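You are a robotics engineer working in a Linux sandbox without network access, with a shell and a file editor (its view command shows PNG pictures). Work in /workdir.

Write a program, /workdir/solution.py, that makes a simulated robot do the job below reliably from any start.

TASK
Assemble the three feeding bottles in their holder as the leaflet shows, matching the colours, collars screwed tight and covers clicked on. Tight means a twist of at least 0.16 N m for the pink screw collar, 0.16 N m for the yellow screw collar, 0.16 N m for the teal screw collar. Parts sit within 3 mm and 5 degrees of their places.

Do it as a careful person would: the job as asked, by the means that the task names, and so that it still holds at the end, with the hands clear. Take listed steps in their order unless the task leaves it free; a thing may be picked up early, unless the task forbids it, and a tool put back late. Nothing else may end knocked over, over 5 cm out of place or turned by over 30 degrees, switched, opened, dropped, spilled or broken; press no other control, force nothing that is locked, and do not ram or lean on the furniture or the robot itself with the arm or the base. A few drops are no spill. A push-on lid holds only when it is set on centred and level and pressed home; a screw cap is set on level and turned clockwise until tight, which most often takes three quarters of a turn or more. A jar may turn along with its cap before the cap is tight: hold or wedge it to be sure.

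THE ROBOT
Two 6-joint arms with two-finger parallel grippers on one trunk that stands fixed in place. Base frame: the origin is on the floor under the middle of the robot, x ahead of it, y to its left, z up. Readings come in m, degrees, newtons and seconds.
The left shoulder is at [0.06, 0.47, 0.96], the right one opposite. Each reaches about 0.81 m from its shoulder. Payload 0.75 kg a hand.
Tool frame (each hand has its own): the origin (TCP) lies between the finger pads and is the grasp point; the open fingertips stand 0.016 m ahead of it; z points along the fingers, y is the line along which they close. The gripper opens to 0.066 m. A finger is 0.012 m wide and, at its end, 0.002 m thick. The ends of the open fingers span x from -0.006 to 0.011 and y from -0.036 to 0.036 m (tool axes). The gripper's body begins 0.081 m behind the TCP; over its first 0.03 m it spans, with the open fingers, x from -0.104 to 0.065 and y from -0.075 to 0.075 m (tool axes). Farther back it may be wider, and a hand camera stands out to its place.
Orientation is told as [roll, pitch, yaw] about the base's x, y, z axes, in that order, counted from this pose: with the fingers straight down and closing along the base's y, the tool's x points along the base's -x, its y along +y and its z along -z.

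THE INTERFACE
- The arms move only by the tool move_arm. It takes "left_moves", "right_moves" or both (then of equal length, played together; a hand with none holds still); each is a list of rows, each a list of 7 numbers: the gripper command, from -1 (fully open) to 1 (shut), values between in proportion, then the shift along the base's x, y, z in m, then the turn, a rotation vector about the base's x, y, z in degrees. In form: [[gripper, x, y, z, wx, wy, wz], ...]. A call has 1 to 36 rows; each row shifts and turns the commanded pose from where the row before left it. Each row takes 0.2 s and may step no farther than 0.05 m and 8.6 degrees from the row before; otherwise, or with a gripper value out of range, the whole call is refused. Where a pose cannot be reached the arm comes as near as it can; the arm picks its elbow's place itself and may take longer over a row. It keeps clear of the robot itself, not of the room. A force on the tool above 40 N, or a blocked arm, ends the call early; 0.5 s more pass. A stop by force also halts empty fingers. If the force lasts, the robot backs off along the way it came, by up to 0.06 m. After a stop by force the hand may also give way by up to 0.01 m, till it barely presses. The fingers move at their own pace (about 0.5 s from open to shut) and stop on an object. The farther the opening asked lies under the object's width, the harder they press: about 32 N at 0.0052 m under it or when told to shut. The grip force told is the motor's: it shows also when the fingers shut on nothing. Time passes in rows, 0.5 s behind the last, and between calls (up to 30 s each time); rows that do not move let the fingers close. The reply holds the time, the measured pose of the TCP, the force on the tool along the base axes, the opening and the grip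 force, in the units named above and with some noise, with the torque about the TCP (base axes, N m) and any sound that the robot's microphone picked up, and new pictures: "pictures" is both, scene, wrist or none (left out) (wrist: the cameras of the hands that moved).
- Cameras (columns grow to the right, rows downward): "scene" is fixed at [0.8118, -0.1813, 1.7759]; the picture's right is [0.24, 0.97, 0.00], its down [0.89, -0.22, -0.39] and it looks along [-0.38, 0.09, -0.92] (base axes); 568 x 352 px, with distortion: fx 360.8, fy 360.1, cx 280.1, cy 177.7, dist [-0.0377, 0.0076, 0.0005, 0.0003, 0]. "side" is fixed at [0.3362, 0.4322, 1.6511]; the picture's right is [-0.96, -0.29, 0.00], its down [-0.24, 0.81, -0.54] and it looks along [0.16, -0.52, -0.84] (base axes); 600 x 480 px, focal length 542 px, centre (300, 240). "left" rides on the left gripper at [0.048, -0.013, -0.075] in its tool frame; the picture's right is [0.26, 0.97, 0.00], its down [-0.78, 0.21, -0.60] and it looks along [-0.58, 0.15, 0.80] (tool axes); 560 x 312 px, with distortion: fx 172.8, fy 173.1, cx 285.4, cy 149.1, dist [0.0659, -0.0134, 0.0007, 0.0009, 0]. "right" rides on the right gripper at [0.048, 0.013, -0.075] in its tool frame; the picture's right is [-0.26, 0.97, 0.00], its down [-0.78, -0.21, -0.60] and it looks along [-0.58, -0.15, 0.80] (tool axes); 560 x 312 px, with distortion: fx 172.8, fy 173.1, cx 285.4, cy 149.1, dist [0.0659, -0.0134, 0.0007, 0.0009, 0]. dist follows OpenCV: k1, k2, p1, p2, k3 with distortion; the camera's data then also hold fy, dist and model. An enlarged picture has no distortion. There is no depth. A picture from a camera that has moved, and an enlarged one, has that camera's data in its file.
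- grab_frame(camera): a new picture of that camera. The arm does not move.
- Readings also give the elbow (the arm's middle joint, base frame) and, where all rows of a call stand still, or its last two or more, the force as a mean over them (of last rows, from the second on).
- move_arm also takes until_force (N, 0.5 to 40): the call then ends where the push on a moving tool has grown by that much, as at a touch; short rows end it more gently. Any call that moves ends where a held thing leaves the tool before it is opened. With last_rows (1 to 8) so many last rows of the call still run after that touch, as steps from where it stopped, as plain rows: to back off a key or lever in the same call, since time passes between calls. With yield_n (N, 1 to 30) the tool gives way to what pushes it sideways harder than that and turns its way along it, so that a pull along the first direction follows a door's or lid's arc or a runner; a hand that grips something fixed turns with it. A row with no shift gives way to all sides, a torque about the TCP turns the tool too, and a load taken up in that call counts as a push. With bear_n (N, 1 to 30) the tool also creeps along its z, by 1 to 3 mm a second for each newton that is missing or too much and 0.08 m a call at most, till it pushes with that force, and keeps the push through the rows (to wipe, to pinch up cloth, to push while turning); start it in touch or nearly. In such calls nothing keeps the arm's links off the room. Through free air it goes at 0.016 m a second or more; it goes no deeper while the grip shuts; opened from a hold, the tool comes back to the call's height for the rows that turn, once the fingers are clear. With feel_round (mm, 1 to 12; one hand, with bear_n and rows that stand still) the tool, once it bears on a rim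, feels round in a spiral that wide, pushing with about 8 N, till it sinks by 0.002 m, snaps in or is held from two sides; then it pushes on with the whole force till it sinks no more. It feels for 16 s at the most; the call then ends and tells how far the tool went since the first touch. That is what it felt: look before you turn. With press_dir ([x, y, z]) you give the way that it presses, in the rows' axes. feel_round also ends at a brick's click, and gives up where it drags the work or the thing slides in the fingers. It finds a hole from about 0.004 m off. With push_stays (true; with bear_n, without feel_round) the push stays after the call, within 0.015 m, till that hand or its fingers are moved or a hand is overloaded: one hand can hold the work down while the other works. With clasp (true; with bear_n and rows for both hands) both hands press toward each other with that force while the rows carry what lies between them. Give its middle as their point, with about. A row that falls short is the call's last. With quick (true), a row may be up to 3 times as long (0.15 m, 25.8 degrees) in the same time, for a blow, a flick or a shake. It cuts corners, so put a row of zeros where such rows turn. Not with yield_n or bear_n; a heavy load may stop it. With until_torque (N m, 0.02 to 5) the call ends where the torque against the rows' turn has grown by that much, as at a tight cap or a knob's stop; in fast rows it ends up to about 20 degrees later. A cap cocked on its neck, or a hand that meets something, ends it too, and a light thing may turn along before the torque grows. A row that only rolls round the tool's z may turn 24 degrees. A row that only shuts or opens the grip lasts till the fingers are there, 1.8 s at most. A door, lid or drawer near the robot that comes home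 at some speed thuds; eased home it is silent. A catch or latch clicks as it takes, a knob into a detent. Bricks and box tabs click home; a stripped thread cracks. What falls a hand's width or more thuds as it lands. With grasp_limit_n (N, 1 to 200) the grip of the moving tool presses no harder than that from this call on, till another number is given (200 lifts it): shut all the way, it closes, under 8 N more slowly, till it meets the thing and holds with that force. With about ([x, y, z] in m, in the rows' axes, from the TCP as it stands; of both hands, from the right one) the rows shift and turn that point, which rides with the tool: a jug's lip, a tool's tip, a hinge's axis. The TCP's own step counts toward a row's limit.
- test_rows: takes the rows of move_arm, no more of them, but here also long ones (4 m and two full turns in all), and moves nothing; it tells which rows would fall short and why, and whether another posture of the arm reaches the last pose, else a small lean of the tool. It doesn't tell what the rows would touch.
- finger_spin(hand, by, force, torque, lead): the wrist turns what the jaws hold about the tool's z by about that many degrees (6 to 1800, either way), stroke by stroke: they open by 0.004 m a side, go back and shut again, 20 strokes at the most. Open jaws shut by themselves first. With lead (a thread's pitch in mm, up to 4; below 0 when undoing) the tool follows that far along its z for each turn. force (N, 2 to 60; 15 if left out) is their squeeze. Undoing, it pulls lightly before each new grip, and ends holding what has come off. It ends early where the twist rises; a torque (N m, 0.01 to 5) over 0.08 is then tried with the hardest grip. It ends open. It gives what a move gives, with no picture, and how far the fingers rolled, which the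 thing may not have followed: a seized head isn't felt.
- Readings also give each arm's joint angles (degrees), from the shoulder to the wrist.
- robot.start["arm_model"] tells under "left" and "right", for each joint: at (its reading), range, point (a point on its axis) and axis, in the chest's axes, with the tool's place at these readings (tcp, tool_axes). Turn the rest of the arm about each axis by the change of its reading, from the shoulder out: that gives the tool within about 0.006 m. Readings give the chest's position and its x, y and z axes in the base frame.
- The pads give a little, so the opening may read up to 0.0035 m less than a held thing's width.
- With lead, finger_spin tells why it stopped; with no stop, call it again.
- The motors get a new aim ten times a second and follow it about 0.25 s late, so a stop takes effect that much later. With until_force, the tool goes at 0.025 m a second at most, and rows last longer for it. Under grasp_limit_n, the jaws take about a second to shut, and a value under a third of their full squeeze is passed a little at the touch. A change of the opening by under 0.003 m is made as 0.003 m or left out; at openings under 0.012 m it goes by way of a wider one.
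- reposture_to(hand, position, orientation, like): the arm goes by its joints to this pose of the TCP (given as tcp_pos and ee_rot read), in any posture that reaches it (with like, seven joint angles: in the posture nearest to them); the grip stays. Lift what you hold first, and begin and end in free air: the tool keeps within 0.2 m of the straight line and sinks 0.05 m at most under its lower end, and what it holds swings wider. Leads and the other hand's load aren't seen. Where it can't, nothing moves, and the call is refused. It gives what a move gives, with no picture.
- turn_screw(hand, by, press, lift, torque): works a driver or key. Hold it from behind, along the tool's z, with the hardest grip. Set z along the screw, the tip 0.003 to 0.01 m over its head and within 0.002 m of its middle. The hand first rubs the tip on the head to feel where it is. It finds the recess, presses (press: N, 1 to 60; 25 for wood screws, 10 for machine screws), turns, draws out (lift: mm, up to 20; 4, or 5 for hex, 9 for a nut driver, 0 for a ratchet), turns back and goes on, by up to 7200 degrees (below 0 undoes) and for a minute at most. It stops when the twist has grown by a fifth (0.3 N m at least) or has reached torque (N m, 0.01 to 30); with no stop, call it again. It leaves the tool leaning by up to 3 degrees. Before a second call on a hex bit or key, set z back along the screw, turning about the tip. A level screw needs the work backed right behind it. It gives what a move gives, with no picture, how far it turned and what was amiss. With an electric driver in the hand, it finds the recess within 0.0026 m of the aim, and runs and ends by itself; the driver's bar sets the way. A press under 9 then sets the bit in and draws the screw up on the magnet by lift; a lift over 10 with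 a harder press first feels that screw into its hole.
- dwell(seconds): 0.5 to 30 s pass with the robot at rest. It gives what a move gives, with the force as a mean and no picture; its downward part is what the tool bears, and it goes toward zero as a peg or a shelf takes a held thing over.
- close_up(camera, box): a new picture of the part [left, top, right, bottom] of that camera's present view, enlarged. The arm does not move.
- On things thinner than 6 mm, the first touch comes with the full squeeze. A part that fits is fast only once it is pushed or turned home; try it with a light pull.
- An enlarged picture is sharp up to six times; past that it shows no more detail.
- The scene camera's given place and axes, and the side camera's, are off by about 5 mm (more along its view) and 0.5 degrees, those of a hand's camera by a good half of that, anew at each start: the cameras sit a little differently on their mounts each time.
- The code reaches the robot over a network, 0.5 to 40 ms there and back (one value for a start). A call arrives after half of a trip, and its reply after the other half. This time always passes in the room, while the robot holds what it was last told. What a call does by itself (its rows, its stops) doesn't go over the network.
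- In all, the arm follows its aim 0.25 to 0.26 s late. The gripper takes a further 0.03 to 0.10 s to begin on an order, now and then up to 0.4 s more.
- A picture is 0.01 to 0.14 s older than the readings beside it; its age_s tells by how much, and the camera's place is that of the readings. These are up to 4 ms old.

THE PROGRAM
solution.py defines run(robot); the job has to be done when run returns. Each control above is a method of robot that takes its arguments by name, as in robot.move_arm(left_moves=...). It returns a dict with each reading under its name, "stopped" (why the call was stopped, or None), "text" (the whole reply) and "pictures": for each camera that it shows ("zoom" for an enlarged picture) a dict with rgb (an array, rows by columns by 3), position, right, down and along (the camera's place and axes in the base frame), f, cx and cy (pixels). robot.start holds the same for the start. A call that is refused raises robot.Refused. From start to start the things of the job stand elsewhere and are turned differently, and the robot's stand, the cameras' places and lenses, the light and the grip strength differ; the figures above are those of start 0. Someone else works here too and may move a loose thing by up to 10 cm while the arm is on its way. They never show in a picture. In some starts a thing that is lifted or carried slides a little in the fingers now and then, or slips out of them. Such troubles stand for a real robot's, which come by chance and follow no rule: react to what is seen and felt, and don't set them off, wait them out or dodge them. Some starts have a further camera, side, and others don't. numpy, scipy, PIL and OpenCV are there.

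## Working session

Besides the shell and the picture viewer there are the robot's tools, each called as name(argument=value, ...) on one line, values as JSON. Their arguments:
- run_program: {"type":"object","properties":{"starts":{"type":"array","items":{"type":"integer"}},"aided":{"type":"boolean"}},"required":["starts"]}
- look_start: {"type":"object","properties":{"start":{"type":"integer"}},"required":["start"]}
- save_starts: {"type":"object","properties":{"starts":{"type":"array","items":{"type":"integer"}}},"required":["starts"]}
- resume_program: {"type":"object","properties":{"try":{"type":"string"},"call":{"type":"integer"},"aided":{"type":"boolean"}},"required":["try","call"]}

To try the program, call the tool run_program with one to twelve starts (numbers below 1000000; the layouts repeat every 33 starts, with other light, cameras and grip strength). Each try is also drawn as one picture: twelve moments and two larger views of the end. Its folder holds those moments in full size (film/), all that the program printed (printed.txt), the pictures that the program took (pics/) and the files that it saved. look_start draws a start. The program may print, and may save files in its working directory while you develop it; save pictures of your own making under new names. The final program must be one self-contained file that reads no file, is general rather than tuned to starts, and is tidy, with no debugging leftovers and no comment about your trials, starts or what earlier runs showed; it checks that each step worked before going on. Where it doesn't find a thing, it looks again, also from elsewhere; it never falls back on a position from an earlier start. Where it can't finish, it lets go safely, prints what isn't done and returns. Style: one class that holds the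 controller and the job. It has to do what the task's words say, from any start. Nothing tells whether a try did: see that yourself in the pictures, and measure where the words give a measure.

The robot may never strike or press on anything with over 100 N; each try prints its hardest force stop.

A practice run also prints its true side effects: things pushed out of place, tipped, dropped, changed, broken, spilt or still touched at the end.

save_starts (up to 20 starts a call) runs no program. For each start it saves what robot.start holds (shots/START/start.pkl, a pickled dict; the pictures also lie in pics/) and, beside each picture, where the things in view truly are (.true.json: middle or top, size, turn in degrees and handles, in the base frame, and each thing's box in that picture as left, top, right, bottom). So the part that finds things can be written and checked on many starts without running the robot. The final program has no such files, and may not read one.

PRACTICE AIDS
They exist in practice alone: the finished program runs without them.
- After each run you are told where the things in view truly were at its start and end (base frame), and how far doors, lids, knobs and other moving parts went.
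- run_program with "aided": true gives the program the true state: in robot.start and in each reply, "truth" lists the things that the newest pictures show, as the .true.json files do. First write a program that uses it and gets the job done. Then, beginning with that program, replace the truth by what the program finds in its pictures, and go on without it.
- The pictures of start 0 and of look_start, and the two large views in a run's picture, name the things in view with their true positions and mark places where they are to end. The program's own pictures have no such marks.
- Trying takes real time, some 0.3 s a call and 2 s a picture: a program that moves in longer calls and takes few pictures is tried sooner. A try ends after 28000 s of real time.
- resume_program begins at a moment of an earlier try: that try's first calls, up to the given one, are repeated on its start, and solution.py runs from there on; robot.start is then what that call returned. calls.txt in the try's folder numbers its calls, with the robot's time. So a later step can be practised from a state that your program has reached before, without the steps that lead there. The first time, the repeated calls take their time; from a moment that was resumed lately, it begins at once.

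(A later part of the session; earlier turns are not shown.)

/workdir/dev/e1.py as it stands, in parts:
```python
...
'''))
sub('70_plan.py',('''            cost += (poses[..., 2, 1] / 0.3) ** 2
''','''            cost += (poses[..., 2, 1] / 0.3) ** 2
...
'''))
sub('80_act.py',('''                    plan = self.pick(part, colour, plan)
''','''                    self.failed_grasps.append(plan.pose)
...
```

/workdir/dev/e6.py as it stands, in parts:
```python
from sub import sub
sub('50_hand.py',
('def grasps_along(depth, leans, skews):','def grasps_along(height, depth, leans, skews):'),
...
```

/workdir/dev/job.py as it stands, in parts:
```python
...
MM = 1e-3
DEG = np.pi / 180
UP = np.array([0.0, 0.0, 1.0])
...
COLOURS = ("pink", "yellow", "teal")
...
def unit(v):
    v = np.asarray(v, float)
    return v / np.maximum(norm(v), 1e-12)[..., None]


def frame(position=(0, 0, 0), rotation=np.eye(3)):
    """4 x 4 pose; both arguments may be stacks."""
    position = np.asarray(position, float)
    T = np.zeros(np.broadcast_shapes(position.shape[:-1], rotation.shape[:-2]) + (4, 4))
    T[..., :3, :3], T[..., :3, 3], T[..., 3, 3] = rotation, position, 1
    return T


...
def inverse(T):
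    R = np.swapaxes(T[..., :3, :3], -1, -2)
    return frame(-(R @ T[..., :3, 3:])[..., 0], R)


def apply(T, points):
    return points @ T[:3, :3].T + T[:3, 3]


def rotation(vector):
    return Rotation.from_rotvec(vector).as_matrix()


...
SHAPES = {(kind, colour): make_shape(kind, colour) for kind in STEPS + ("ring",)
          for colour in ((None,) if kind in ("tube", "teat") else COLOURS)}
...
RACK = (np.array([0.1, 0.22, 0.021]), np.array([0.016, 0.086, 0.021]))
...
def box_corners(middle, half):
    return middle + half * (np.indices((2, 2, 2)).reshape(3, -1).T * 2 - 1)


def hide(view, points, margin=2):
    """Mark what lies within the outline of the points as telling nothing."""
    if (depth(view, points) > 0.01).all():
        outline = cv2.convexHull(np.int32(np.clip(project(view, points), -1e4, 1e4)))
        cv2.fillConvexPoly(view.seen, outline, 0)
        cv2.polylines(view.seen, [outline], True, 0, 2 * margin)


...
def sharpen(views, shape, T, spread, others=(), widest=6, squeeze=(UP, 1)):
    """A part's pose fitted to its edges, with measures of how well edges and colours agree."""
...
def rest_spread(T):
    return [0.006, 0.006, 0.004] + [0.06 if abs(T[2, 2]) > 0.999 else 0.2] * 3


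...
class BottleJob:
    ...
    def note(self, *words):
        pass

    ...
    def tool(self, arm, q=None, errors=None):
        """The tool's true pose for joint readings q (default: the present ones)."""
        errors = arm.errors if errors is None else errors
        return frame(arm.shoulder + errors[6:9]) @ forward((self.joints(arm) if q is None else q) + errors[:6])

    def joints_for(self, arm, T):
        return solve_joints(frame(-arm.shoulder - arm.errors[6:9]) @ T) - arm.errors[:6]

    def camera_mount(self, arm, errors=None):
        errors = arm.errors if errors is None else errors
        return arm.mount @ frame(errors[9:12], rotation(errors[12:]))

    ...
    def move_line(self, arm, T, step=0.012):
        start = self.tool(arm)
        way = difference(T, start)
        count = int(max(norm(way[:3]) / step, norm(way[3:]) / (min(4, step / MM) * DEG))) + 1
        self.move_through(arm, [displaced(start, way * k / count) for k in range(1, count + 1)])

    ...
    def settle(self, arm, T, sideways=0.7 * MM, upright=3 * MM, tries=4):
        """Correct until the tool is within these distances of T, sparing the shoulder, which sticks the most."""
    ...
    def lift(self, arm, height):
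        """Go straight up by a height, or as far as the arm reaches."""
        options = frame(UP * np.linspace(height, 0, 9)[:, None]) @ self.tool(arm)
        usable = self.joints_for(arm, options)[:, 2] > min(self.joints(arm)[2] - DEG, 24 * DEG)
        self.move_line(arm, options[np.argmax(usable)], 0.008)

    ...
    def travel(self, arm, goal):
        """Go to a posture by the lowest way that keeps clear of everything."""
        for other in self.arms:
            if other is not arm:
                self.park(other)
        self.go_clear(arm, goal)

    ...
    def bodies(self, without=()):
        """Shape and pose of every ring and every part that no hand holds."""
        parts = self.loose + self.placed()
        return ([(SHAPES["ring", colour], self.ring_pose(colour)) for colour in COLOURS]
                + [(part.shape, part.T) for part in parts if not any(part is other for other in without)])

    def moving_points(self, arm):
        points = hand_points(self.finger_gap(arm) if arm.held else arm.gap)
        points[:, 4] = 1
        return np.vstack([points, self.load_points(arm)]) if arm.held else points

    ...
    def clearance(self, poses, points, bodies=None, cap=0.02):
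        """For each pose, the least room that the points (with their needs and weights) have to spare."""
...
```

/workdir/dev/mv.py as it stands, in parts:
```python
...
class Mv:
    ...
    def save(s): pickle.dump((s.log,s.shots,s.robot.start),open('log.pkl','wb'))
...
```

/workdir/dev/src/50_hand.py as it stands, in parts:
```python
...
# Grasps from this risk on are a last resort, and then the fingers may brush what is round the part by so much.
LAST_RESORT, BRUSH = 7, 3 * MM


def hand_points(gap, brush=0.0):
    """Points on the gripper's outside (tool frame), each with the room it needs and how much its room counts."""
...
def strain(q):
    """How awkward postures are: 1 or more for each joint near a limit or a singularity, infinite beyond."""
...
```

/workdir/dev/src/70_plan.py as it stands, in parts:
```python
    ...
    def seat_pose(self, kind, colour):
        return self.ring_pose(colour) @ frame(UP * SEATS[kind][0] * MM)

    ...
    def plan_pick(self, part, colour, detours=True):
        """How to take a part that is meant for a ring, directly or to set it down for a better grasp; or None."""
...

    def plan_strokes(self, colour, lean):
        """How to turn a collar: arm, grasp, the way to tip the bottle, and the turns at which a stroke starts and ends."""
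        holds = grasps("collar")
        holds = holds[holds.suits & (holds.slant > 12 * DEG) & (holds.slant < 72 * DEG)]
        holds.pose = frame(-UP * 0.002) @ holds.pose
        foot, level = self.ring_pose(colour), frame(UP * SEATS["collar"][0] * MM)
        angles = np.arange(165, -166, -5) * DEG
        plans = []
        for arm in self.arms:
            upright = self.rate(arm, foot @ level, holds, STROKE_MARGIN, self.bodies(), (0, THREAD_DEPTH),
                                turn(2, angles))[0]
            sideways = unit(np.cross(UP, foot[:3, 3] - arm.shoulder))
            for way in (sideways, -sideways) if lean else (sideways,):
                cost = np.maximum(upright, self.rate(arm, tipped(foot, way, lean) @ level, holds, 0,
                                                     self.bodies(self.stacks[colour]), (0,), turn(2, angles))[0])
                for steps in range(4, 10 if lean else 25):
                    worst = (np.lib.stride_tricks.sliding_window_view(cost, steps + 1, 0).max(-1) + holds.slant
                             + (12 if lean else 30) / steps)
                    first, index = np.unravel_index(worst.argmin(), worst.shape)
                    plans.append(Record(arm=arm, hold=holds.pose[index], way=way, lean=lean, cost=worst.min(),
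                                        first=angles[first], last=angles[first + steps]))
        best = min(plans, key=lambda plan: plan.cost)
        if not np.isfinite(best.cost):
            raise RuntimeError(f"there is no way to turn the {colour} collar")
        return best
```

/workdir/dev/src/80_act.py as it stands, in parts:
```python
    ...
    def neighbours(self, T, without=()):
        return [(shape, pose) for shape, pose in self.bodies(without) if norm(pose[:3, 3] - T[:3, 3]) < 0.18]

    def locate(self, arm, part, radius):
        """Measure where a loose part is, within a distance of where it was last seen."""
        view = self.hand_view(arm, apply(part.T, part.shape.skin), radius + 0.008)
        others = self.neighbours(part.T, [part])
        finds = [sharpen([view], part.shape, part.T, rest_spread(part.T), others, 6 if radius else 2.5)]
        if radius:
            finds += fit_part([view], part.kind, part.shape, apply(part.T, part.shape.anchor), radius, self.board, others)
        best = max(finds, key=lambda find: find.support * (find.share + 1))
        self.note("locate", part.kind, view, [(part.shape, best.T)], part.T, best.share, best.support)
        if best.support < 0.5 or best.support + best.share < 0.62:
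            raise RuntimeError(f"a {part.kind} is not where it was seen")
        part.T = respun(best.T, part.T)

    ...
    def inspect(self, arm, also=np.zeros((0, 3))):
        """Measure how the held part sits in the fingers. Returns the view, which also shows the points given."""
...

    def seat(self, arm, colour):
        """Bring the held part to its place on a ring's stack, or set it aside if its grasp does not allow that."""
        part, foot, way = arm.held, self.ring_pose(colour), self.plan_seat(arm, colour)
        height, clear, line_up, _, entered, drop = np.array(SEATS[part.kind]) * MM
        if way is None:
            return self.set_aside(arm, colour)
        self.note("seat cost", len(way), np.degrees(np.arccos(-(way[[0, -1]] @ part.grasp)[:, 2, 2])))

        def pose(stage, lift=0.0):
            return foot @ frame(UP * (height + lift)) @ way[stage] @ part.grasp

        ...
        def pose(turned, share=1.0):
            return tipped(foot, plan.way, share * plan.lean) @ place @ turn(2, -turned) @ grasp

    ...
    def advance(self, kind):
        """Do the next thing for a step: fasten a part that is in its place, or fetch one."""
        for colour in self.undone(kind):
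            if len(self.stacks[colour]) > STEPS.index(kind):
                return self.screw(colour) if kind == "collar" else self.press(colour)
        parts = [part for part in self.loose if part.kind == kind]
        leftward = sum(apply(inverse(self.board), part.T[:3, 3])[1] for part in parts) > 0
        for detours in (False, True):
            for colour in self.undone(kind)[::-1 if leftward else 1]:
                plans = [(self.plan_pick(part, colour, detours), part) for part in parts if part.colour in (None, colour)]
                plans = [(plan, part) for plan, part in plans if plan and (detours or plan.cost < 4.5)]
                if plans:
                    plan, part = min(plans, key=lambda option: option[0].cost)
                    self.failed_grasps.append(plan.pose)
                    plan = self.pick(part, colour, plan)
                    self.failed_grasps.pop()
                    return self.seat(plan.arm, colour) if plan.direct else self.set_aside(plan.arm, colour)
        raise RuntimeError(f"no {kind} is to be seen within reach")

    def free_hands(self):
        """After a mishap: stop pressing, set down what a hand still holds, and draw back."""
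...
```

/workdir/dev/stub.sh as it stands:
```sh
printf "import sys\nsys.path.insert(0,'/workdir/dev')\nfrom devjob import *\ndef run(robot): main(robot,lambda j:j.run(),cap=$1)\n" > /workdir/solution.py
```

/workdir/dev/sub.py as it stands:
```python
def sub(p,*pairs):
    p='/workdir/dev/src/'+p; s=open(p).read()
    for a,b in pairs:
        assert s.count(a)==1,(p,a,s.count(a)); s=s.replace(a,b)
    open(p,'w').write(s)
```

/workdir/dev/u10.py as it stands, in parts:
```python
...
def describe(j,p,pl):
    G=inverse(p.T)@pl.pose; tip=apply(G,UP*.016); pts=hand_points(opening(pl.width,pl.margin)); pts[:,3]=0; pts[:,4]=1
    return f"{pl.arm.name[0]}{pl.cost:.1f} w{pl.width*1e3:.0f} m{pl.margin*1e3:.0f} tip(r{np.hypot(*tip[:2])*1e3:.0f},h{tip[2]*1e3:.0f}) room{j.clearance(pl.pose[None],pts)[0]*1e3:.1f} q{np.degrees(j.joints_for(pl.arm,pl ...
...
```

```bash
cd /workdir/dev; cp -r src src_1440; cat > z3.py <<'E'
from sub import sub
sub('50_hand.py',('''LAST_RESORT, BRUSH = 7, 3 * MM
''','''LAST_RESORT, BRUSH = 7, 3 * MM
# A tube that costs more than the first figure to take is raked out, push by push, until it costs under the second.
CORNERED, FREED, RAKE_PUSH, RAKE_GAP = 20, 12, 0.035, 0.012
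'''))
sub('70_plan.py',('''    def plan_strokes(self, colour, lean):
''','''    def cost_when_raked(self, tube, colour, pushes):
        """The cost of taking a tube that lies, once it has had so many pushes toward its tip."""
        T = tube.T
        tube.T = frame(-pushes * RAKE_PUSH * unit(T[:3, 2] * [1, 1, 0])) @ T
        plan, tube.T = self.plan_pick(tube, colour), T
        return plan.cost if plan else np.inf

    def plan_rake(self, arm, tube):
        """The tool's pose with the held tube's stem behind the head of a tube that lies, and the way to push; or None."""
        way = -unit(tube.T[:3, 2] * [1, 1, 0])
        behind = apply(tube.T, UP * tube.shape.height) - RAKE_GAP * way
        stems = frame(behind, rotation(np.outer(np.arange(-24, 25, 8) * DEG, way))) @ frame(-UP * 0.014)
        poses = (stems[:, None] @ self.TURNS @ arm.held.grasp).reshape(-1, 4, 4)
        cost = np.zeros(len(poses))
        for shift, pushed in ((UP * 0.06, []), (UP * 0, []), (way * (RAKE_GAP + RAKE_PUSH), [tube])):
            cost += strain(self.joints_for(arm, frame(shift) @ poses))
            usable = np.flatnonzero(np.isfinite(cost))
            if len(usable):
                room = self.clearance(frame(shift) @ poses[usable], self.moving_points(arm), self.bodies(pushed))
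                cost[usable[room < 2 * MM]] = np.inf
        return Record(pose=poses[cost.argmin()], way=way) if np.isfinite(cost.min()) else None

    def plan_strokes(self, colour, lean):
'''))
sub('80_act.py',('''        others = self.neighbours(part.T, [part])
        finds = [sharpen([view], part.shape, part.T, rest_spread(part.T), others, 6 if radius else 2.5)]
''','''        if apply(inverse(self.board) @ part.T, part.shape.anchor)[0] > RACK[0][0] + RACK[1][0]:
            hide(view, apply(self.board, box_corners(*RACK)))
        others = self.neighbours(part.T, [part])
        finds = [sharpen([view], part.shape, part.T, rest_spread(part.T), others, 6 if radius else 2.5)]
'''),
('''    def seat(self, arm, colour):
''','''    def rake(self, arm, tube, colour):
        """With the stem of the held tube, push a tube along its length out of a corner where no finger gets at it."""
        if self.cost_when_raked(tube, colour, 0) < CORNERED or self.cost_when_raked(tube, colour, 3) > FREED:
            return
        for pushes in range(5):
            if plan := self.plan_rake(arm, tube):
                self.travel(arm, self.joints_for(arm, frame(UP * 0.06) @ plan.pose))
                self.inspect(arm)
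                self.locate(arm, tube, 0.02)
                plan = self.plan_rake(arm, tube)
            if plan is None or pushes == 4 or self.cost_when_raked(tube, colour, 0) < FREED:
                return
            self.note("rake", plan.way, np.degrees(self.joints_for(arm, plan.pose)))
            for height in (0.04, 0):
                self.move_line(arm, frame(UP * height) @ plan.pose, 0.006)
                self.settle(arm, frame(UP * height) @ plan.pose, 1.5 * MM, 2.5 * MM)
            self.move_line(arm, frame(plan.way * (RAKE_GAP + RAKE_PUSH - 0.005)) @ plan.pose, 0.003)
            self.move_line(arm, frame(-plan.way * 0.006) @ self.tool(arm), 0.003)
            tube.T = frame(plan.way * RAKE_PUSH) @ tube.T
            self.lift(arm, 0.05)

    def seat(self, arm, colour):
'''),
('''                    self.failed_grasps.pop()
''','''                    self.failed_grasps.pop()
                    for other in parts:
                        if kind == "tube" and other is not part and abs(other.T[2, 2]) < 0.5:
                            self.rake(plan.arm, other, colour)
'''))
E
python z3.py; python build.py; cat > z4.py <<'E'
from u10 import *
j=mk(4); j.loose=[q for q in j.loose if q.kind!='bottle']
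for c in COLOURS: j.stacks[c].append(Record(kind='bottle',shape=SHAPES['bottle',c],T=j.seat_pose('bottle',c)))
tubes=[q for q in j.loose if q.kind=='tube']; hard=tubes[1]; T0=hard.T
for p in (tubes[0],tubes[2]):
    for c in COLOURS:
        pl=j.plan_pick(p,c,False); print(c,describe(j,p,pl) if pl else None)
p=tubes[0]; pl=j.plan_pick(p,'teal',False); arm=pl.arm; p.grasp=inverse(p.T)@pl.pose; arm.held=p; j.loose=[q for q in j.loose if q is not p]
j.reading=dict(j.reading); j.reading[arm.name+'_finger_gap']=.036
for k in range(5):
    t0=time.time(); c=j.cost_when_raked(hard,'teal',0); t1=time.time(); r=j.plan_rake(arm,hard)
    print(k,'%.1f'%c,'%.1fs %.1fs'%(t1-t0,time.time()-t1),r and (np.degrees(j.joints_for(arm,r.pose)).round(),(r.pose@inverse(p.grasp))[:3,2].round(2)*100,apply(inverse(j.board),(r.pose@j.camera_mount(arm))[:3,3])*1e3))
    hard.T=frame(-unit(hard.T[:3,2]*[1,1,0])*RAKE_PUSH)@hard.T
E
python z4.py
```

```text
pink l1.8 w36 m8 tip(r7,h75) room3.6 q[57 53 64]
yellow l2.6 w36 m8 tip(r7,h76) room7.5 q[59 47 70]
teal None
pink None
yellow None
teal NoneTraceback (most recent call last):
  File "/workdir/dev/z4.py", line 8, in <module>
    p=tubes[0]; pl=j.plan_pick(p,'teal',False); arm=pl.arm; p.grasp=inverse(p.T)@pl.pose; arm.held=p; j.loose=[q for q in j.loose if q is not p]
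                                                    ^^^^^^
AttributeError: 'NoneType' object has no attribute 'arm'
```

```bash
cd /workdir/dev; sed -i "s/pl=j.plan_pick(p,'teal',False); arm/pl=j.plan_pick(p,'yellow',False); arm/" z4.py; python z4.py
```

```text
pink l1.8 w36 m8 tip(r7,h75) room3.6 q[57 53 64]
yellow l2.6 w36 m8 tip(r7,h76) room7.5 q[59 47 70]
teal None
pink None
yellow None
teal None
0 26.5 1.9s 0.0s (array([ -40.,   63.,   53.,   88.,   29., -103.]), array([14.,  1., 99.]), array([ 54.8, 177.1,  70.6]))
1 23.6 2.7s 0.0s (array([-38.,  61.,  50.,  66.,  34., -85.]), array([27.,  3., 96.]), array([ 59.8, 200.5,  82.4]))
2 17.6 3.8s 0.0s (array([-37.,  60.,  54.,  69.,  40., -90.]), array([27.,  3., 96.]), array([ 58.5, 223.2,  82. ]))
3 7.0 1.1s 0.0s (array([-33.,  56.,  56.,  55.,  38., -76.]), array([40.,  4., 91.]), array([ 64.2, 259. ,  92.4]))
4 5.6 1.3s 0.0s (array([-32.,  56.,  58.,  58.,  44., -80.]), array([40.,  4., 91.]), array([ 64.2, 282.1,  91.3]))
```

```bash
cd /workdir/dev; python - <<'E'
from sub import sub
sub('70_plan.py',('''                room = self.clearance(frame(shift) @ poses[usable], self.moving_points(arm), self.bodies(pushed))
                cost[usable[room < 2 * MM]] = np.inf
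''','''                room = self.clearance(frame(shift) @ poses[usable], self.moving_points(arm), self.bodies(pushed))
                cost[usable] += np.where(room > 2 * MM, 0.01 / np.maximum(room, MM), np.inf)
'''))
E
python build.py; python z4.py | tail -5; for f in ../runs/028_start*/log.txt; do grep -E "===== (tube 0|bottle 0|cover 0)" $f | awk '{printf "%s %s %s real %s | ",$2,$4,$5,$7}'; echo; done
```

```text
0 26.5 2.1s 0.0s (array([ -40.,   63.,   53.,   88.,   29., -103.]), array([14.,  1., 99.]), array([ 54.8, 177.1,  70.6]))
1 23.6 2.6s 0.0s (array([-38.,  61.,  50.,  66.,  34., -85.]), array([27.,  3., 96.]), array([ 59.8, 200.5,  82.4]))
2 17.6 3.9s 0.0s (array([-37.,  60.,  54.,  69.,  40., -90.]), array([27.,  3., 96.]), array([ 58.5, 223.2,  82. ]))
3 7.0 1.2s 0.0s (array([-33.,  56.,  56.,  55.,  38., -76.]), array([40.,  4., 91.]), array([ 64.2, 259. ,  92.4]))
4 5.6 1.3s 0.0s (array([-32.,  56.,  58.,  58.,  44., -80.]), array([40.,  4., 91.]), array([ 64.2, 282.1,  91.3]))
168 bottle 0 real 562 | 302 tube 0 real 989 | 1046 cover 0 real 5269 | 
190 bottle 0 real 611 | 286 tube 0 real 928 | 1096 cover 0 real 5350 | 
216 bottle 0 real 685 | 316 tube 0 real 1035 | 1154 cover 0 real 5427 | 
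171 bottle 0 real 519 | 270 tube 0 real 838 | 1024 cover 0 real 4843 | 
206 bottle 0 real 626 | 339 tube 0 real 1051 | 1059 cover 0 real 5184 | 
176 bottle 0 real 581 | 272 tube 0 real 904 | 1106 cover 0 real 5371 | 
216 bottle 0 real 617 | 333 tube 0 real 997 | 1137 cover 0 real 5727 | 
208 bottle 0 real 687 | 337 tube 0 real 1117 | 1407 cover 0 real 6829 | 
212 bottle 0 real 681 | 346 tube 0 real 1098 | 1421 cover 0 real 6651 | 
190 bottle 0 real 581 | 291 tube 0 real 937 | 1061 cover 0 real 5154 | 
```

```bash
cd /workdir/dev; sh stub.sh 520; cat ../solution.py
```

```text
import sys
sys.path.insert(0,'/workdir/dev')
from devjob import *
def run(robot): main(robot,lambda j:j.run(),cap=520)
```

run_program(starts=[169,202,235])

```text
start 169: the program ran to its end; ended at 531 s after 374 calls; force stops 0; side effects: none; picture: runs/029_start169/film.png
truly, at the start (base frame, m): pink feeding bottle middle [0.589, 0.331, 0.765], turned 175.0 degrees; blue vent tube middle [0.442, 0.034, 0.764], turned 109.0 degrees; silicone teat middle [0.715, -0.379, 0.767], turned -31.0 degrees; yellow feeding bottle middle [0.402, -0.083, 0.805], turned -169.0 degrees; blue vent tube middle [0.672, 0.136, 0.764], turned 10.0 degrees; silicone teat middle [0.433, -0.149, 0.773], turned -11.0 degrees; teal feeding bottle middle [0.434, 0.218, 0.805], turned -124.0 degrees; blue vent tube middle [0.523, 0.079, 0.764], turned 24.0 degrees; silicone teat middle [0.403, -0.491, 0.751], turned -145.0 degrees; pink screw collar middle [0.418, -0.332, 0.763], turned -80.0 degrees; pink teat cover middle [0.403, -0.234, 0.776], turned -127.0 degrees; yellow screw collar middle [0.56, -0.263, 0.763], turned -90.0 degrees; yellow teat cover middle [0.631, -0.378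, 0.776], turned -61.0 degrees; teal screw collar middle [0.56, -0.34, 0.763], turned -90.0 degrees; teal teat cover middle [0.514, -0.418, 0.776], turned -85.0 degrees
truly, at the end (base frame, m): pink feeding bottle middle [0.56, -0.014, 0.814], turned 84.0 degrees; blue vent tube middle [0.559, -0.175, 0.834], turned 138.0 degrees; silicone teat middle [0.715, -0.379, 0.767], turned -31.0 degrees; yellow feeding bottle middle [0.56, -0.095, 0.814], turned 145.0 degrees; blue vent tube middle [0.672, 0.139, 0.764], turned 0.0 degrees; silicone teat middle [0.433, -0.149, 0.773], turned -11.0 degrees; teal feeding bottle middle [0.559, -0.175, 0.814], turned 161.0 degrees; blue vent tube middle [0.56, -0.095, 0.834], turned -167.0 degrees; silicone teat middle [0.403, -0.491, 0.751], turned -145.0 degrees; pink screw collar middle [0.418, -0.332, 0.763], turned -80.0 degrees; pink teat cover middle [0.403, -0.234, 0.776], turned -127.0 degrees; yellow screw collar middle [0.56, -0.263, 0.763], turned -90.0 degrees; yellow teat cover middle [0.631, -0.378, 0.776], turned -61.0 degrees; teal screw collar middle [0.56, -0.34, 0.763], turned -90.0 degrees; teal teat cover middle [0.514, -0.418, 0.776], turned -85.0 degrees; bottle leaflet middle [0.827, -0.022, 0.873], turned -93.0 degrees
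Trying again: a tube is not where it was seen
Trying again: a tube is not where it was seen
Trying again: stopped in row 2 (left hand): the held thing left the tool; the commanded pose is now the measured one
Trying again: stopped in row 3 (left hand): the held thing left the tool; the commanded pose is now the measured one

start 202: the program ran to its end; ended at 525 s after 356 calls; force stops 0; side effects: none; picture: runs/029_start202/film.png
truly, at the start (base frame, m): pink feeding bottle middle [0.589, 0.331, 0.765], turned 175.0 degrees; blue vent tube middle [0.442, 0.034, 0.764], turned 109.0 degrees; silicone teat middle [0.715, -0.379, 0.767], turned -31.0 degrees; yellow feeding bottle middle [0.402, -0.083, 0.805], turned -169.0 degrees; blue vent tube middle [0.672, 0.136, 0.764], turned 10.0 degrees; silicone teat middle [0.433, -0.149, 0.773], turned -11.0 degrees; teal feeding bottle middle [0.434, 0.218, 0.805], turned -124.0 degrees; blue vent tube middle [0.523, 0.079, 0.764], turned 24.0 degrees; silicone teat middle [0.403, -0.491, 0.751], turned -145.0 degrees; pink screw collar middle [0.418, -0.332, 0.763], turned -80.0 degrees; pink teat cover middle [0.403, -0.234, 0.776], turned -127.0 degrees; yellow screw collar middle [0.56, -0.263, 0.763], turned -90.0 degrees; yellow teat cover middle [0.631, -0.378, 0.776], turned -61.0 degrees; teal screw collar middle [0.56, -0.34, 0.763], turned -90.0 degrees; teal teat cover middle [0.514, -0.418, 0.776], turned -85.0 degrees; bottle holder middle [0.56, -0.095, 0.768], turned -90.0 degrees
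truly, at the end (base frame, m): pink feeding bottle middle [0.559, -0.015, 0.814], turned 34.0 degrees; blue vent tube middle [0.559, -0.175, 0.834], turned 165.0 degrees; silicone teat middle [0.715, -0.379, 0.767], turned -31.0 degrees; yellow feeding bottle middle [0.559, -0.095, 0.814], turned 145.0 degrees; blue vent tube middle [0.666, 0.156, 0.764], turned 8.0 degrees; silicone teat middle [0.433, -0.149, 0.773], turned -11.0 degrees; teal feeding bottle middle [0.56, -0.175, 0.814], turned -125.0 degrees; blue vent tube middle [0.56, -0.095, 0.834], turned -160.0 degrees; silicone teat middle [0.403, -0.491, 0.751], turned -145.0 degrees; pink screw collar middle [0.418, -0.332, 0.763], turned -80.0 degrees; pink teat cover middle [0.403, -0.234, 0.776], turned -127.0 degrees; yellow screw collar middle [0.56, -0.263, 0.763], turned -90.0 degrees; yellow teat cover middle [0.631, -0.378, 0.776], turned -61.0 degrees; teal screw collar middle [0.56, -0.34, 0.763], turned -90.0 degrees; teal teat cover middle [0.514, -0.418, 0.776], turned -85.0 degrees
Trying again: a tube is not where it was seen
Trying again: a tube is not in the fingers
Trying again: the fingers do not meet a tube
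Trying again: the fingers do not meet a tube
Trying again: stopped in row 3 (left hand): the held thing left the tool; the commanded pose is now the measured one

start 235: the program ran to its end; ended at 522 s after 345 calls; force stops 0; side effects: none; picture: runs/029_start235/film.png
truly, at the start (base frame, m): pink feeding bottle middle [0.588, 0.331, 0.765], turned 175.0 degrees; blue vent tube middle [0.442, 0.034, 0.764], turned 109.0 degrees; silicone teat middle [0.715, -0.379, 0.767], turned -31.0 degrees; yellow feeding bottle middle [0.402, -0.083, 0.805], turned -169.0 degrees; blue vent tube middle [0.672, 0.136, 0.764], turned 10.0 degrees; silicone teat middle [0.433, -0.149, 0.773], turned -11.0 degrees; teal feeding bottle middle [0.434, 0.218, 0.805], turned -124.0 degrees; blue vent tube middle [0.523, 0.079, 0.764], turned 24.0 degrees; silicone teat middle [0.403, -0.491, 0.751], turned -145.0 degrees; pink screw collar middle [0.418, -0.332, 0.763], turned -80.0 degrees; pink teat cover middle [0.403, -0.234, 0.776], turned -127.0 degrees; yellow screw collar middle [0.56, -0.263, 0.763], turned -90.0 degrees; yellow teat cover middle [0.631, -0.378, 0.776], turned -61.0 degrees; teal screw collar middle [0.56, -0.34, 0.763], turned -90.0 degrees; teal teat cover middle [0.514, -0.418, 0.776], turned -85.0 degrees; bottle work board middle [0.535, -0.095, 0.767], turned -90.0 degrees
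truly, at the end (base frame, m): pink feeding bottle middle [0.56, -0.015, 0.814], turned 41.0 degrees; blue vent tube middle [0.56, -0.176, 0.834], turned 137.0 degrees; silicone teat middle [0.715, -0.379, 0.767], turned -31.0 degrees; yellow feeding bottle middle [0.56, -0.095, 0.814], turned 146.0 degrees; blue vent tube middle [0.671, 0.137, 0.764], turned -2.0 degrees; silicone teat middle [0.433, -0.149, 0.773], turned -11.0 degrees; teal feeding bottle middle [0.56, -0.175, 0.814], turned -102.0 degrees; blue vent tube middle [0.56, -0.095, 0.834], turned 98.0 degrees; silicone teat middle [0.403, -0.491, 0.751], turned -145.0 degrees; pink screw collar middle [0.418, -0.332, 0.763], turned -80.0 degrees; pink teat cover middle [0.403, -0.234, 0.776], turned -127.0 degrees; yellow screw collar middle [0.56, -0.263, 0.763], turned -90.0 degrees; yellow teat cover middle [0.631, -0.378, 0.776], turned -61.0 degrees; teal screw collar middle [0.56, -0.34, 0.763], turned -90.0 degrees; teal teat cover middle [0.514, -0.418, 0.776], turned -85.0 degrees; bottle leaflet middle [0.827, -0.022, 0.873], turned -93.0 degrees
Trying again: a tube is not where it was seen
Trying again: a tube is not where it was seen
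Trying again: a tube is not where it was seen
Trying again: the fingers do not meet a tube
```

```bash
cd /workdir/runs; for s in 169 202 235; do echo "== $s"; awk '/===== bottle 0/{f=1} f' 029_start$s/log.txt | grep -vE " (lined|down|stack|seated|seat cost|relaxed|track) " | cut -c1-190 | head -42; done
```

```text
== 169
 132   201  ===== bottle 0 real 419 cpu 39
 156   210  surveyed 12 of 12 pcov:t0/q0.84 tcov:t0/q0.82 ycov:t1/q0.81 tcol:t0/q0.80 tub:t79/q0.81 ycol:t0/q0.70 pcol:t0/q0.72 tub:t79/q0.73 tea:t23/q0.65 tea:t0/q0.50 tea:t110/q0.49 tub:t7
 156   210  plan left 2.564 True 36.200 75.000
 158   226  locate tube d [-0.7  0.9  1.2 -0.2  0.4  0.4] 0.94 0.91 at [-64.7 140.7  20. ] tilt 79.3
 160   228  locate tube d [ 0.1 -0.1 -0.2 -0.   0.  -0. ] 0.90 0.97 at [-64.6 140.5  19.7] tilt 79.3
 162   231  gripped 34.900 13.300 [ 1.1 -1.4  0.4]
 165   233  inspect tube d [ 0.1 -0.9 -1.  -0.1  0.5 -0.5] 1.00 0.77 in hand [ 0.7  1.  10.3] axis [-0.969 -0.012 -0.246]
 167   244  inspect tube d [ 1.6 -0.1  0.4  0.1 -0.4 -0. ] 1.00 0.95 in hand [-0.2  1.1 11.6] axis [-0.968 -0.015 -0.252]
 168   244  locate tube d [0. 0. 0. 0. 0. 0.] 0.00 0.00 at [142.2 199.8  17.8] tilt 78.9
 168   244  MISHAP a tube is not where it was seen @ advance:2080 rake:1871 locate:1678
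 168   244  ===== tube 3 real 517 cpu 57
 170   245  inspect tube d [ 0.3 -0.  -0.   0.   0.8 -0. ] 1.00 0.94 in hand [-0.3  1.1 11.9] axis [-0.971 -0.013 -0.239]
 171   246  aside 1.282 [0.406 0.221 0.752] [-0.17  -0.967  0.191]
 173   253  inspect tube d [ 0.3  0.5  0.8 -0.3  0.1  0.2] 1.00 0.89 in hand [ 0.2  1.3 11.2] axis [-0.97  -0.01  -0.244]
 201   265  surveyed 12 of 12 pcov:t0/q0.84 tcov:t0/q0.82 ycov:t1/q0.80 tcol:t0/q0.82 tub:t79/q0.83 pcol:t0/q0.73 ycol:t0/q0.70 tub:t79/q0.73 tea:t23/q0.66 tea:t0/q0.50 tea:t111/q0.46 tub:t7
 201   265  plan left 2.139 True 36.200 75.000
 203   281  locate tube d [-0.5  0.3  2.2  0.6 -0.   0.2] 0.90 0.87 at [-129.6  251.1   19.5] tilt 79.7
 205   283  locate tube d [ 0.   0.1  0.6 -0.4  0.  -0. ] 0.86 0.94 at [-129.6  251.1   20.1] tilt 79.3
 207   286  gripped 34.600 12.900 [-1.   0.8 -2. ]
 210   288  inspect tube d [-0.1 -0.4 -1.4  0.3 -0.2 -0.8] 1.00 0.85 in hand [-1.   1.1  8.2] axis [-0.967 -0.013 -0.253]
 212   298  inspect tube d [ 1.3 -0.2  0.3  0.1 -0.3 -0. ] 1.00 0.97 in hand [-1.8  1.1  9.3] axis [-0.966 -0.016 -0.258]
 213   298  locate tube d [0. 0. 0. 0. 0. 0.] 0.00 0.00 at [142.  199.7  17.9] tilt 79.4
 213   298  MISHAP a tube is not where it was seen @ advance:2080 rake:1871 locate:1678
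 213   298  ===== tube 3 real 644 cpu 73
 215   300  inspect tube d [ 0.4  0.   0.2  0.  -0.  -0. ] 1.00 0.97 in hand [-2.1  1.1  9.6] axis [-0.966 -0.016 -0.258]
 216   301  aside 1.280 [0.406 0.221 0.752] [-0.17  -0.967  0.191]
 218   307  inspect tube d [ 0.1  0.7  1.   0.2 -0.   0.1] 1.00 0.86 in hand [-1.3  1.1  8.7] axis [-0.967 -0.014 -0.255]
 246   320  surveyed 12 of 12 pcov:t0/q0.84 tcov:t1/q0.81 ycov:t1/q0.80 tcol:t0/q0.81 tub:t79/q0.81 pcol:t0/q0.74 ycol:t0/q0.72 tub:t78/q0.71 tea:t23/q0.67 tea:t0/q0.47 tea:t110/q0.37 tub:t8
 246   320  plan right 4.244 True 36.200 35.000
 248   338  locate tube d [-1.  -0.5  0.8  0.   0.   0.1] 0.83 0.98 at [-133.7  251.4   18.3] tilt 79.0
 250   340  locate tube d [ 0.2  0.1  0.5  0.1 -0.   0. ] 0.68 0.98 at [-133.5  251.5   18.9] tilt 79.1
 252   343  gripped 34.600 13.000 [-0.1  1.3  0.2]
 255   345  inspect tube d [-0.3  3.3 -6.3  2.3 -0.4 -0.2] 1.00 0.82 in hand [-3.4 -0.7 14.9] axis [-0.602 -0.002 -0.799]
 257   358  inspect tube d [-0.2 -0.9  0.3 -1.1  1.1  0. ] 1.00 0.81 in hand [-2.9 -0.9 14.2] axis [-0.622 -0.009 -0.783]
 259   360  inspect tube d [-0.2 -0.4  0.2  0.2 -0.2  0. ] 1.00 0.79 in hand [-2.7 -0.9 13.8] axis [-0.619 -0.009 -0.785]
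 262   363  inspect tube d [-0.2 -0.3  0.   1.1 -0.9  0. ] 1.00 0.76 in hand [-2.4 -0.8 13.5] axis [-0.599 -0.004 -0.801]
 265   367  ===== tube 2 real 799 cpu 93
 265   367  plan left 4.715 False 36.200 100.000
 268   381  locate tube d [-0.8  0.3  2.1  1.4  0.5  0.2] 0.89 0.97 at [ -3.3 143.9  20.2] tilt 79.8
 270   382  locate tube d [-0.3  0.4 -0.3 -0.1  0.   0.2] 0.83 0.95 at [ -3.6 144.3  19.9] tilt 79.7
 272   386  gripped 34.600 12.800 [ 1.7 -2.7  0.4]
 275   388  inspect tube d [ 2.4 -1.7 -0.8 -0.5 -0.2 -0.1] 1.00 0.90 in hand [1.2 1.  9.8] axis [-0.985  0.004  0.172]
== 202
 133   204  ===== bottle 0 real 393 cpu 39
 152   213  surveyed 12 of 12 pcov:t1/q0.86 ycov:t1/q0.83 tcov:t1/q0.76 tcol:t0/q0.78 pcol:t0/q0.74 tub:t79/q0.78 ycol:t0/q0.72 tub:t78/q0.75 tea:t23/q0.51 tea:t0/q0.50 tub:t80/q0.41 tea:t11
 152   213  plan left 2.419 True 36.200 75.000
 154   227  locate tube d [-0.4 -0.   1.5 -0.4  1.3 -0.5] 0.94 0.96 at [-64.3 140.1  19.8] tilt 79.2
 156   229  locate tube d [-0.1 -0.  -0.3 -0.1  0.2 -0.1] 0.91 0.98 at [-64.4 140.   19.4] tilt 79.4
 159   233  gripped 34.600 11.600 [ 2.1 -2.5  7.2]
 162   235  inspect tube d [ 2.  -3.1 -0.1  0.2  0.  -1.2] 1.00 0.83 in hand [-0.2  0.6 16.3] axis [-0.968 -0.024 -0.251]
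 164   245  inspect tube d [ 0.6 -0.4 -0.1  0.2  0.4 -0.1] 1.00 0.95 in hand [-0.4  0.8 17. ] axis [-0.97  -0.022 -0.243]
 165   245  locate tube d [0. 0. 0. 0. 0. 0.] 0.00 0.00 at [141.4 200.   19. ] tilt 79.9
 165   245  MISHAP a tube is not where it was seen @ advance:2080 rake:1871 locate:1678
 165   245  ===== tube 3 real 473 cpu 53
 167   246  inspect tube d [ 0.2 -0.2 -0.  -0.  -0.   0. ] 1.00 0.96 in hand [-0.6  0.8 17.2] axis [-0.97  -0.022 -0.244]
 168   248  aside 1.274 [0.419 0.22  0.749] [-0.17  -0.967  0.191]
 170   253  inspect tube d [ 0.2  0.2  0.4 -0.2  0.   0. ] 1.00 0.84 in hand [-0.4  1.  16.8] axis [-0.969 -0.022 -0.247]
 193   265  surveyed 12 of 12 pcov:t1/q0.86 ycov:t1/q0.84 tcov:t1/q0.75 tub:t80/q0.85 tcol:t0/q0.78 tub:t79/q0.80 pcol:t0/q0.74 ycol:t0/q0.71 tea:t23/q0.51 tea:t0/q0.49 tub:t80/q0.43 tea:t11
 193   265  plan right 3.237 True 36.200 40.000
 195   280  locate tube d [ 0.1 -1.   0.4 -0.8  0.1 -0.3] 0.81 0.96 at [-134.6  251.9   18.4] tilt 79.0
 197   281  locate tube d [-0.   0.1  0.1 -0.   0.   0. ] 0.75 0.98 at [-134.6  252.1   18.5] tilt 78.9
 202   286  gripped 34.600 12.200 [ 1.8 -2.2 -6.7]
 205   288  inspect tube d [ 1.4  1.9  1.8  0.9 -0.1  0.5] 1.00 0.84 in hand [ 8.5 -0.   4.9] axis [-0.658  0.007 -0.753]
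 207   301  inspect tube d [ 0.8  1.4 -0.5  0.5 -0.2 -0. ] 1.00 0.87 in hand [ 7.6 -0.2  6.3] axis [-0.651  0.006 -0.759]
 209   304  inspect tube d [-0.1 -0.1  0.1 -0.1 -0.1 -0. ] 1.00 0.89 in hand [ 7.6 -0.3  6.1] axis [-0.652  0.007 -0.758]
 211   306  inspect tube d [ 0.   0.1 -0.1 -0.2  0.1  0. ] 1.00 0.91 in hand [ 7.6 -0.2  6.3] axis [-0.654  0.007 -0.756]
 214   308  ===== tube 2 real 603 cpu 67
 214   308  plan left 4.680 False 36.200 100.000
 217   323  locate tube d [-0.7  0.8  1.3  1.2  0.3 -0.1] 0.89 0.97 at [ -3.4 144.4  19.6] tilt 79.9
 219   324  locate tube d [-0.   0.2 -0.1  0.   0.   0. ] 0.80 0.97 at [ -3.4 144.6  19.5] tilt 79.9
 223   328  gripped 34.600 12.700 [ 0.1  1.1 -1.8]
 226   331  inspect tube d [ 1.7 -1.2 -0.4 -0.6 -0.1  0.3] 1.00 0.89 in hand [-2.9  0.8  8.6] axis [-0.987  0.004  0.163]
 226   331  aside 1.469 [0.39  0.035 0.749] [ 0.491 -0.85   0.191]
 228   338  inspect tube d [ 0.3 -0.3 -0.2  0.3  0.2  0. ] 1.00 0.94 in hand [-3.2  0.8  9. ] axis [-0.986  0.004  0.168]
 234   343  ===== tube 2 real 673 cpu 76
 234   343  plan right 0.467 True 36.200 50.000
 237   355  locate tube d [ 0.7  1.2  0.5 -0.1 -0.   0.3] 0.86 0.96 at [-108.3   73.7   18.6] tilt 78.9
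 239   356  locate tube d [ 0.1  0.1  0.9  0.2  0.1 -0.1] 0.83 0.92 at [-108.2   73.8   19.5] tilt 79.1
 241   359  gripped 34.600 12.800 [-0.2  1.5  0.8]
 244   361  inspect tube d [ 0.2  0.8 -1.  -0.1 -0.1 -0.1] 1.00 0.82 in hand [-1.6 -0.1 10.1] axis [-0.765 -0.    -0.644]
 246   372  inspect tube d [ 0.3  1.2 -4.2  1.  -0.3 -0. ] 1.00 0.95 in hand [ 0.9 -0.2 13.8] axis [-0.753  0.001 -0.658]
 248   375  inspect tube d [ 0.  -0.   0.   0.1  0.  -0. ] 1.00 0.93 in hand [ 0.8 -0.2 13.8] axis [-0.752  0.    -0.659]
 250   377  inspect tube d [-0.1 -0.2  0.1  0.1 -0.1 -0. ] 1.00 0.98 in hand [ 0.9 -0.2 13.6] axis [-0.75   0.001 -0.661]
 253   379  ===== tube 1 real 745 cpu 81
 253   379  plan left 25.794 False 9.000 98.000
== 235
 133   211  ===== bottle 0 real 408 cpu 43
 152   220  surveyed 12 of 12 pcov:t1/q0.85 ycov:t0/q0.80 tcov:t1/q0.79 tcol:t0/q0.78 pcol:t0/q0.74 tub:t79/q0.76 tub:t78/q0.76 ycol:t1/q0.69 tea:t23/q0.63 tub:t79/q0.60 tea:t1/q0.56 tea:t11
 152   220  plan left 2.654 True 36.200 75.000
 154   237  locate tube d [-0.1  0.4  2.1 -0.5  1.1  0.2] 0.95 0.92 at [-64.3 140.4  19.6] tilt 79.3
 156   238  locate tube d [-0.9  0.4 -1.7  0.  -0.  -0.1] 0.90 0.96 at [-65.2 140.8  17.9] tilt 79.2
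 158   241  gripped 34.400 13.000 [ 1.4 -0.2 -1.2]
 161   243  inspect tube d [ 3.   0.6 -2.9  0.9 -2.5  0. ] 1.00 0.78 in hand [-2.   0.5 10.5] axis [-0.952 -0.008 -0.307]
 163   254  inspect tube d [-1.1  0.9 -0.7  1.7  1.6 -0.6] 1.00 0.91 in hand [-0.7  0.4  9.7] axis [-0.964 -0.005 -0.267]
 164   254  locate tube d [0. 0. 0. 0. 0. 0.] 0.00 0.00 at [141.8 200.   18.3] tilt 79.5
 164   254  MISHAP a tube is not where it was seen @ advance:2080 rake:1871 locate:1678
 164   254  ===== tube 3 real 504 cpu 61
 166   256  inspect tube d [-0.4  0.5 -0.1 -0.   0.1  0. ] 1.00 0.96 in hand [-0.3  0.4  9.1] axis [-0.964 -0.003 -0.267]
 167   257  aside 1.291 [0.423 0.231 0.746] [-0.17  -0.967  0.191]
 169   262  inspect tube d [-0.   0.8  1.2  0.5 -0.1 -0. ] 1.00 0.84 in hand [0.6 0.2 8. ] axis [-0.966 -0.003 -0.258]
 194   276  surveyed 12 of 12 pcov:t1/q0.83 ycov:t1/q0.82 tcov:t1/q0.79 tcol:t0/q0.77 pcol:t0/q0.74 tub:t79/q0.77 ycol:t1/q0.71 tub:t79/q0.77 tea:t23/q0.62 tub:t79/q0.57 tea:t0/q0.55 tea:t11
 194   276  plan left 2.219 True 36.200 65.000
 196   292  locate tube d [-0.5  0.6  1.6 -0.6  0.1  0.1] 0.91 0.88 at [-125.9  250.8   19.3] tilt 78.6
 198   293  locate tube d [-0.3  0.6  0.3  0.7 -0.1  0.1] 0.88 0.93 at [-126.2  251.4   19.6] tilt 79.4
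 200   296  gripped 34.400 11.900 [-0.   0.4 -2.5]
 203   298  inspect tube d [-0.3 -1.7 -0.3 -0.5  0.  -0.2] 1.00 0.81 in hand [-1.5  0.1  6.3] axis [-0.902 -0.004 -0.432]
 205   308  inspect tube d [ 0.4 -0.6  0.3 -1.5 -1.1  0. ] 1.00 0.94 in hand [-2.1  0.1  6.8] axis [-0.887 -0.009 -0.461]
 206   308  locate tube d [0. 0. 0. 0. 0. 0.] 0.00 0.00 at [141.8 200.   18.5] tilt 79.2
 206   308  MISHAP a tube is not where it was seen @ advance:2080 rake:1871 locate:1678
 206   308  ===== tube 3 real 629 cpu 77
 208   309  inspect tube d [ 0.2 -0.2  0.1 -0.2 -0.1  0. ] 1.00 0.98 in hand [-2.3  0.1  7. ] axis [-0.886 -0.008 -0.464]
 209   310  aside 1.280 [0.423 0.231 0.746] [-0.17  -0.967  0.191]
 211   316  inspect tube d [-0.2 -0.1 -0.2  0.9 -0.2 -0.3] 1.00 0.83 in hand [-2.5 -0.   7.2] axis [-0.893 -0.014 -0.45 ]
 235   329  surveyed 12 of 12 pcov:t1/q0.83 ycov:t1/q0.80 tcov:t1/q0.81 tcol:t0/q0.77 pcol:t1/q0.73 tub:t79/q0.77 tub:t79/q0.77 ycol:t1/q0.70 tub:t79/q0.61 tea:t23/q0.61 tea:t1/q0.52 tea:t11
 235   329  plan right 4.401 True 36.200 35.000
 237   347  locate tube d [-1.1 -0.9 -0.5 -0.3  0.   0. ] 0.80 0.94 at [-130.   251.5   17.3] tilt 78.7
 239   349  locate tube d [-0.3 -0.2  0.2  0.1 -0.  -0. ] 0.73 0.97 at [-130.3  251.2   17.5] tilt 78.8
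 241   352  gripped 34.400 13.600 [-0.046  0.928  0.885]
 244   354  inspect tube d [ 0.3 -0.3  0.2  0.3 -0.1 -0.4] 1.00 0.87 in hand [-1.4  0.4  8.7] axis [-0.57  -0.013 -0.821]
 246   366  inspect tube d [ 0.4  0.6 -0.3 -0.2  0.3 -0. ] 1.00 0.91 in hand [-1.8  0.4  9.3] axis [-0.574 -0.015 -0.819]
 248   369  inspect tube d [ 0.1  0.1 -0.1 -0.2 -0.1  0. ] 1.00 0.93 in hand [-1.9  0.4  9.5] axis [-0.575 -0.012 -0.818]
 250   371  inspect tube d [ 0.1  0.1  0.   0.1 -0.1  0. ] 1.00 0.89 in hand [-2.   0.4  9.6] axis [-0.573 -0.011 -0.819]
 253   373  ===== tube 2 real 768 cpu 96
 253   373  plan left 4.740 False 36.200 100.000
 256   387  locate tube d [-1.5  0.1  1.5  1.1  0.3 -0.2] 0.86 0.96 at [ -4.2 143.8  19.6] tilt 79.9
 258   389  locate tube d [ 0.2 -0.4  0.   0.1  0.   0.1] 0.83 0.95 at [ -4.  143.4  19.7] tilt 79.9
 261   392  gripped 34.400 12.600 [ 1.  -0.6  0. ]
 264   394  inspect tube d [ 1.2 -0.9 -0.3 -0.7 -0.   0.8] 1.00 0.92 in hand [-0.2  0.2  9.4] axis [-0.986  0.02   0.164]
```

```bash
cd /workdir/runs; python - <<'E'
from PIL import Image
import glob
fs=[glob.glob('029_start169/v/0167_insp*.jpg')[0],glob.glob('029_start169/v/0168_loc*.jpg')[0],glob.glob('029_start235/v/0205_insp*.jpg')[0],glob.glob('029_start235/v/0206_loc*.jpg')[0]]
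ims=[Image.open(f) for f in fs]; print([i.size for i in ims])
w,h=ims[0].size; W=Image.new('RGB',(2*w,2*h))
for k,i in enumerate(ims): W.paste(i,(k%2*w,k//2*h))
W.save('/workdir/dev/v/m.png')
E
```

```text
[(560, 312), (560, 312), (560, 312), (560, 312)]
```

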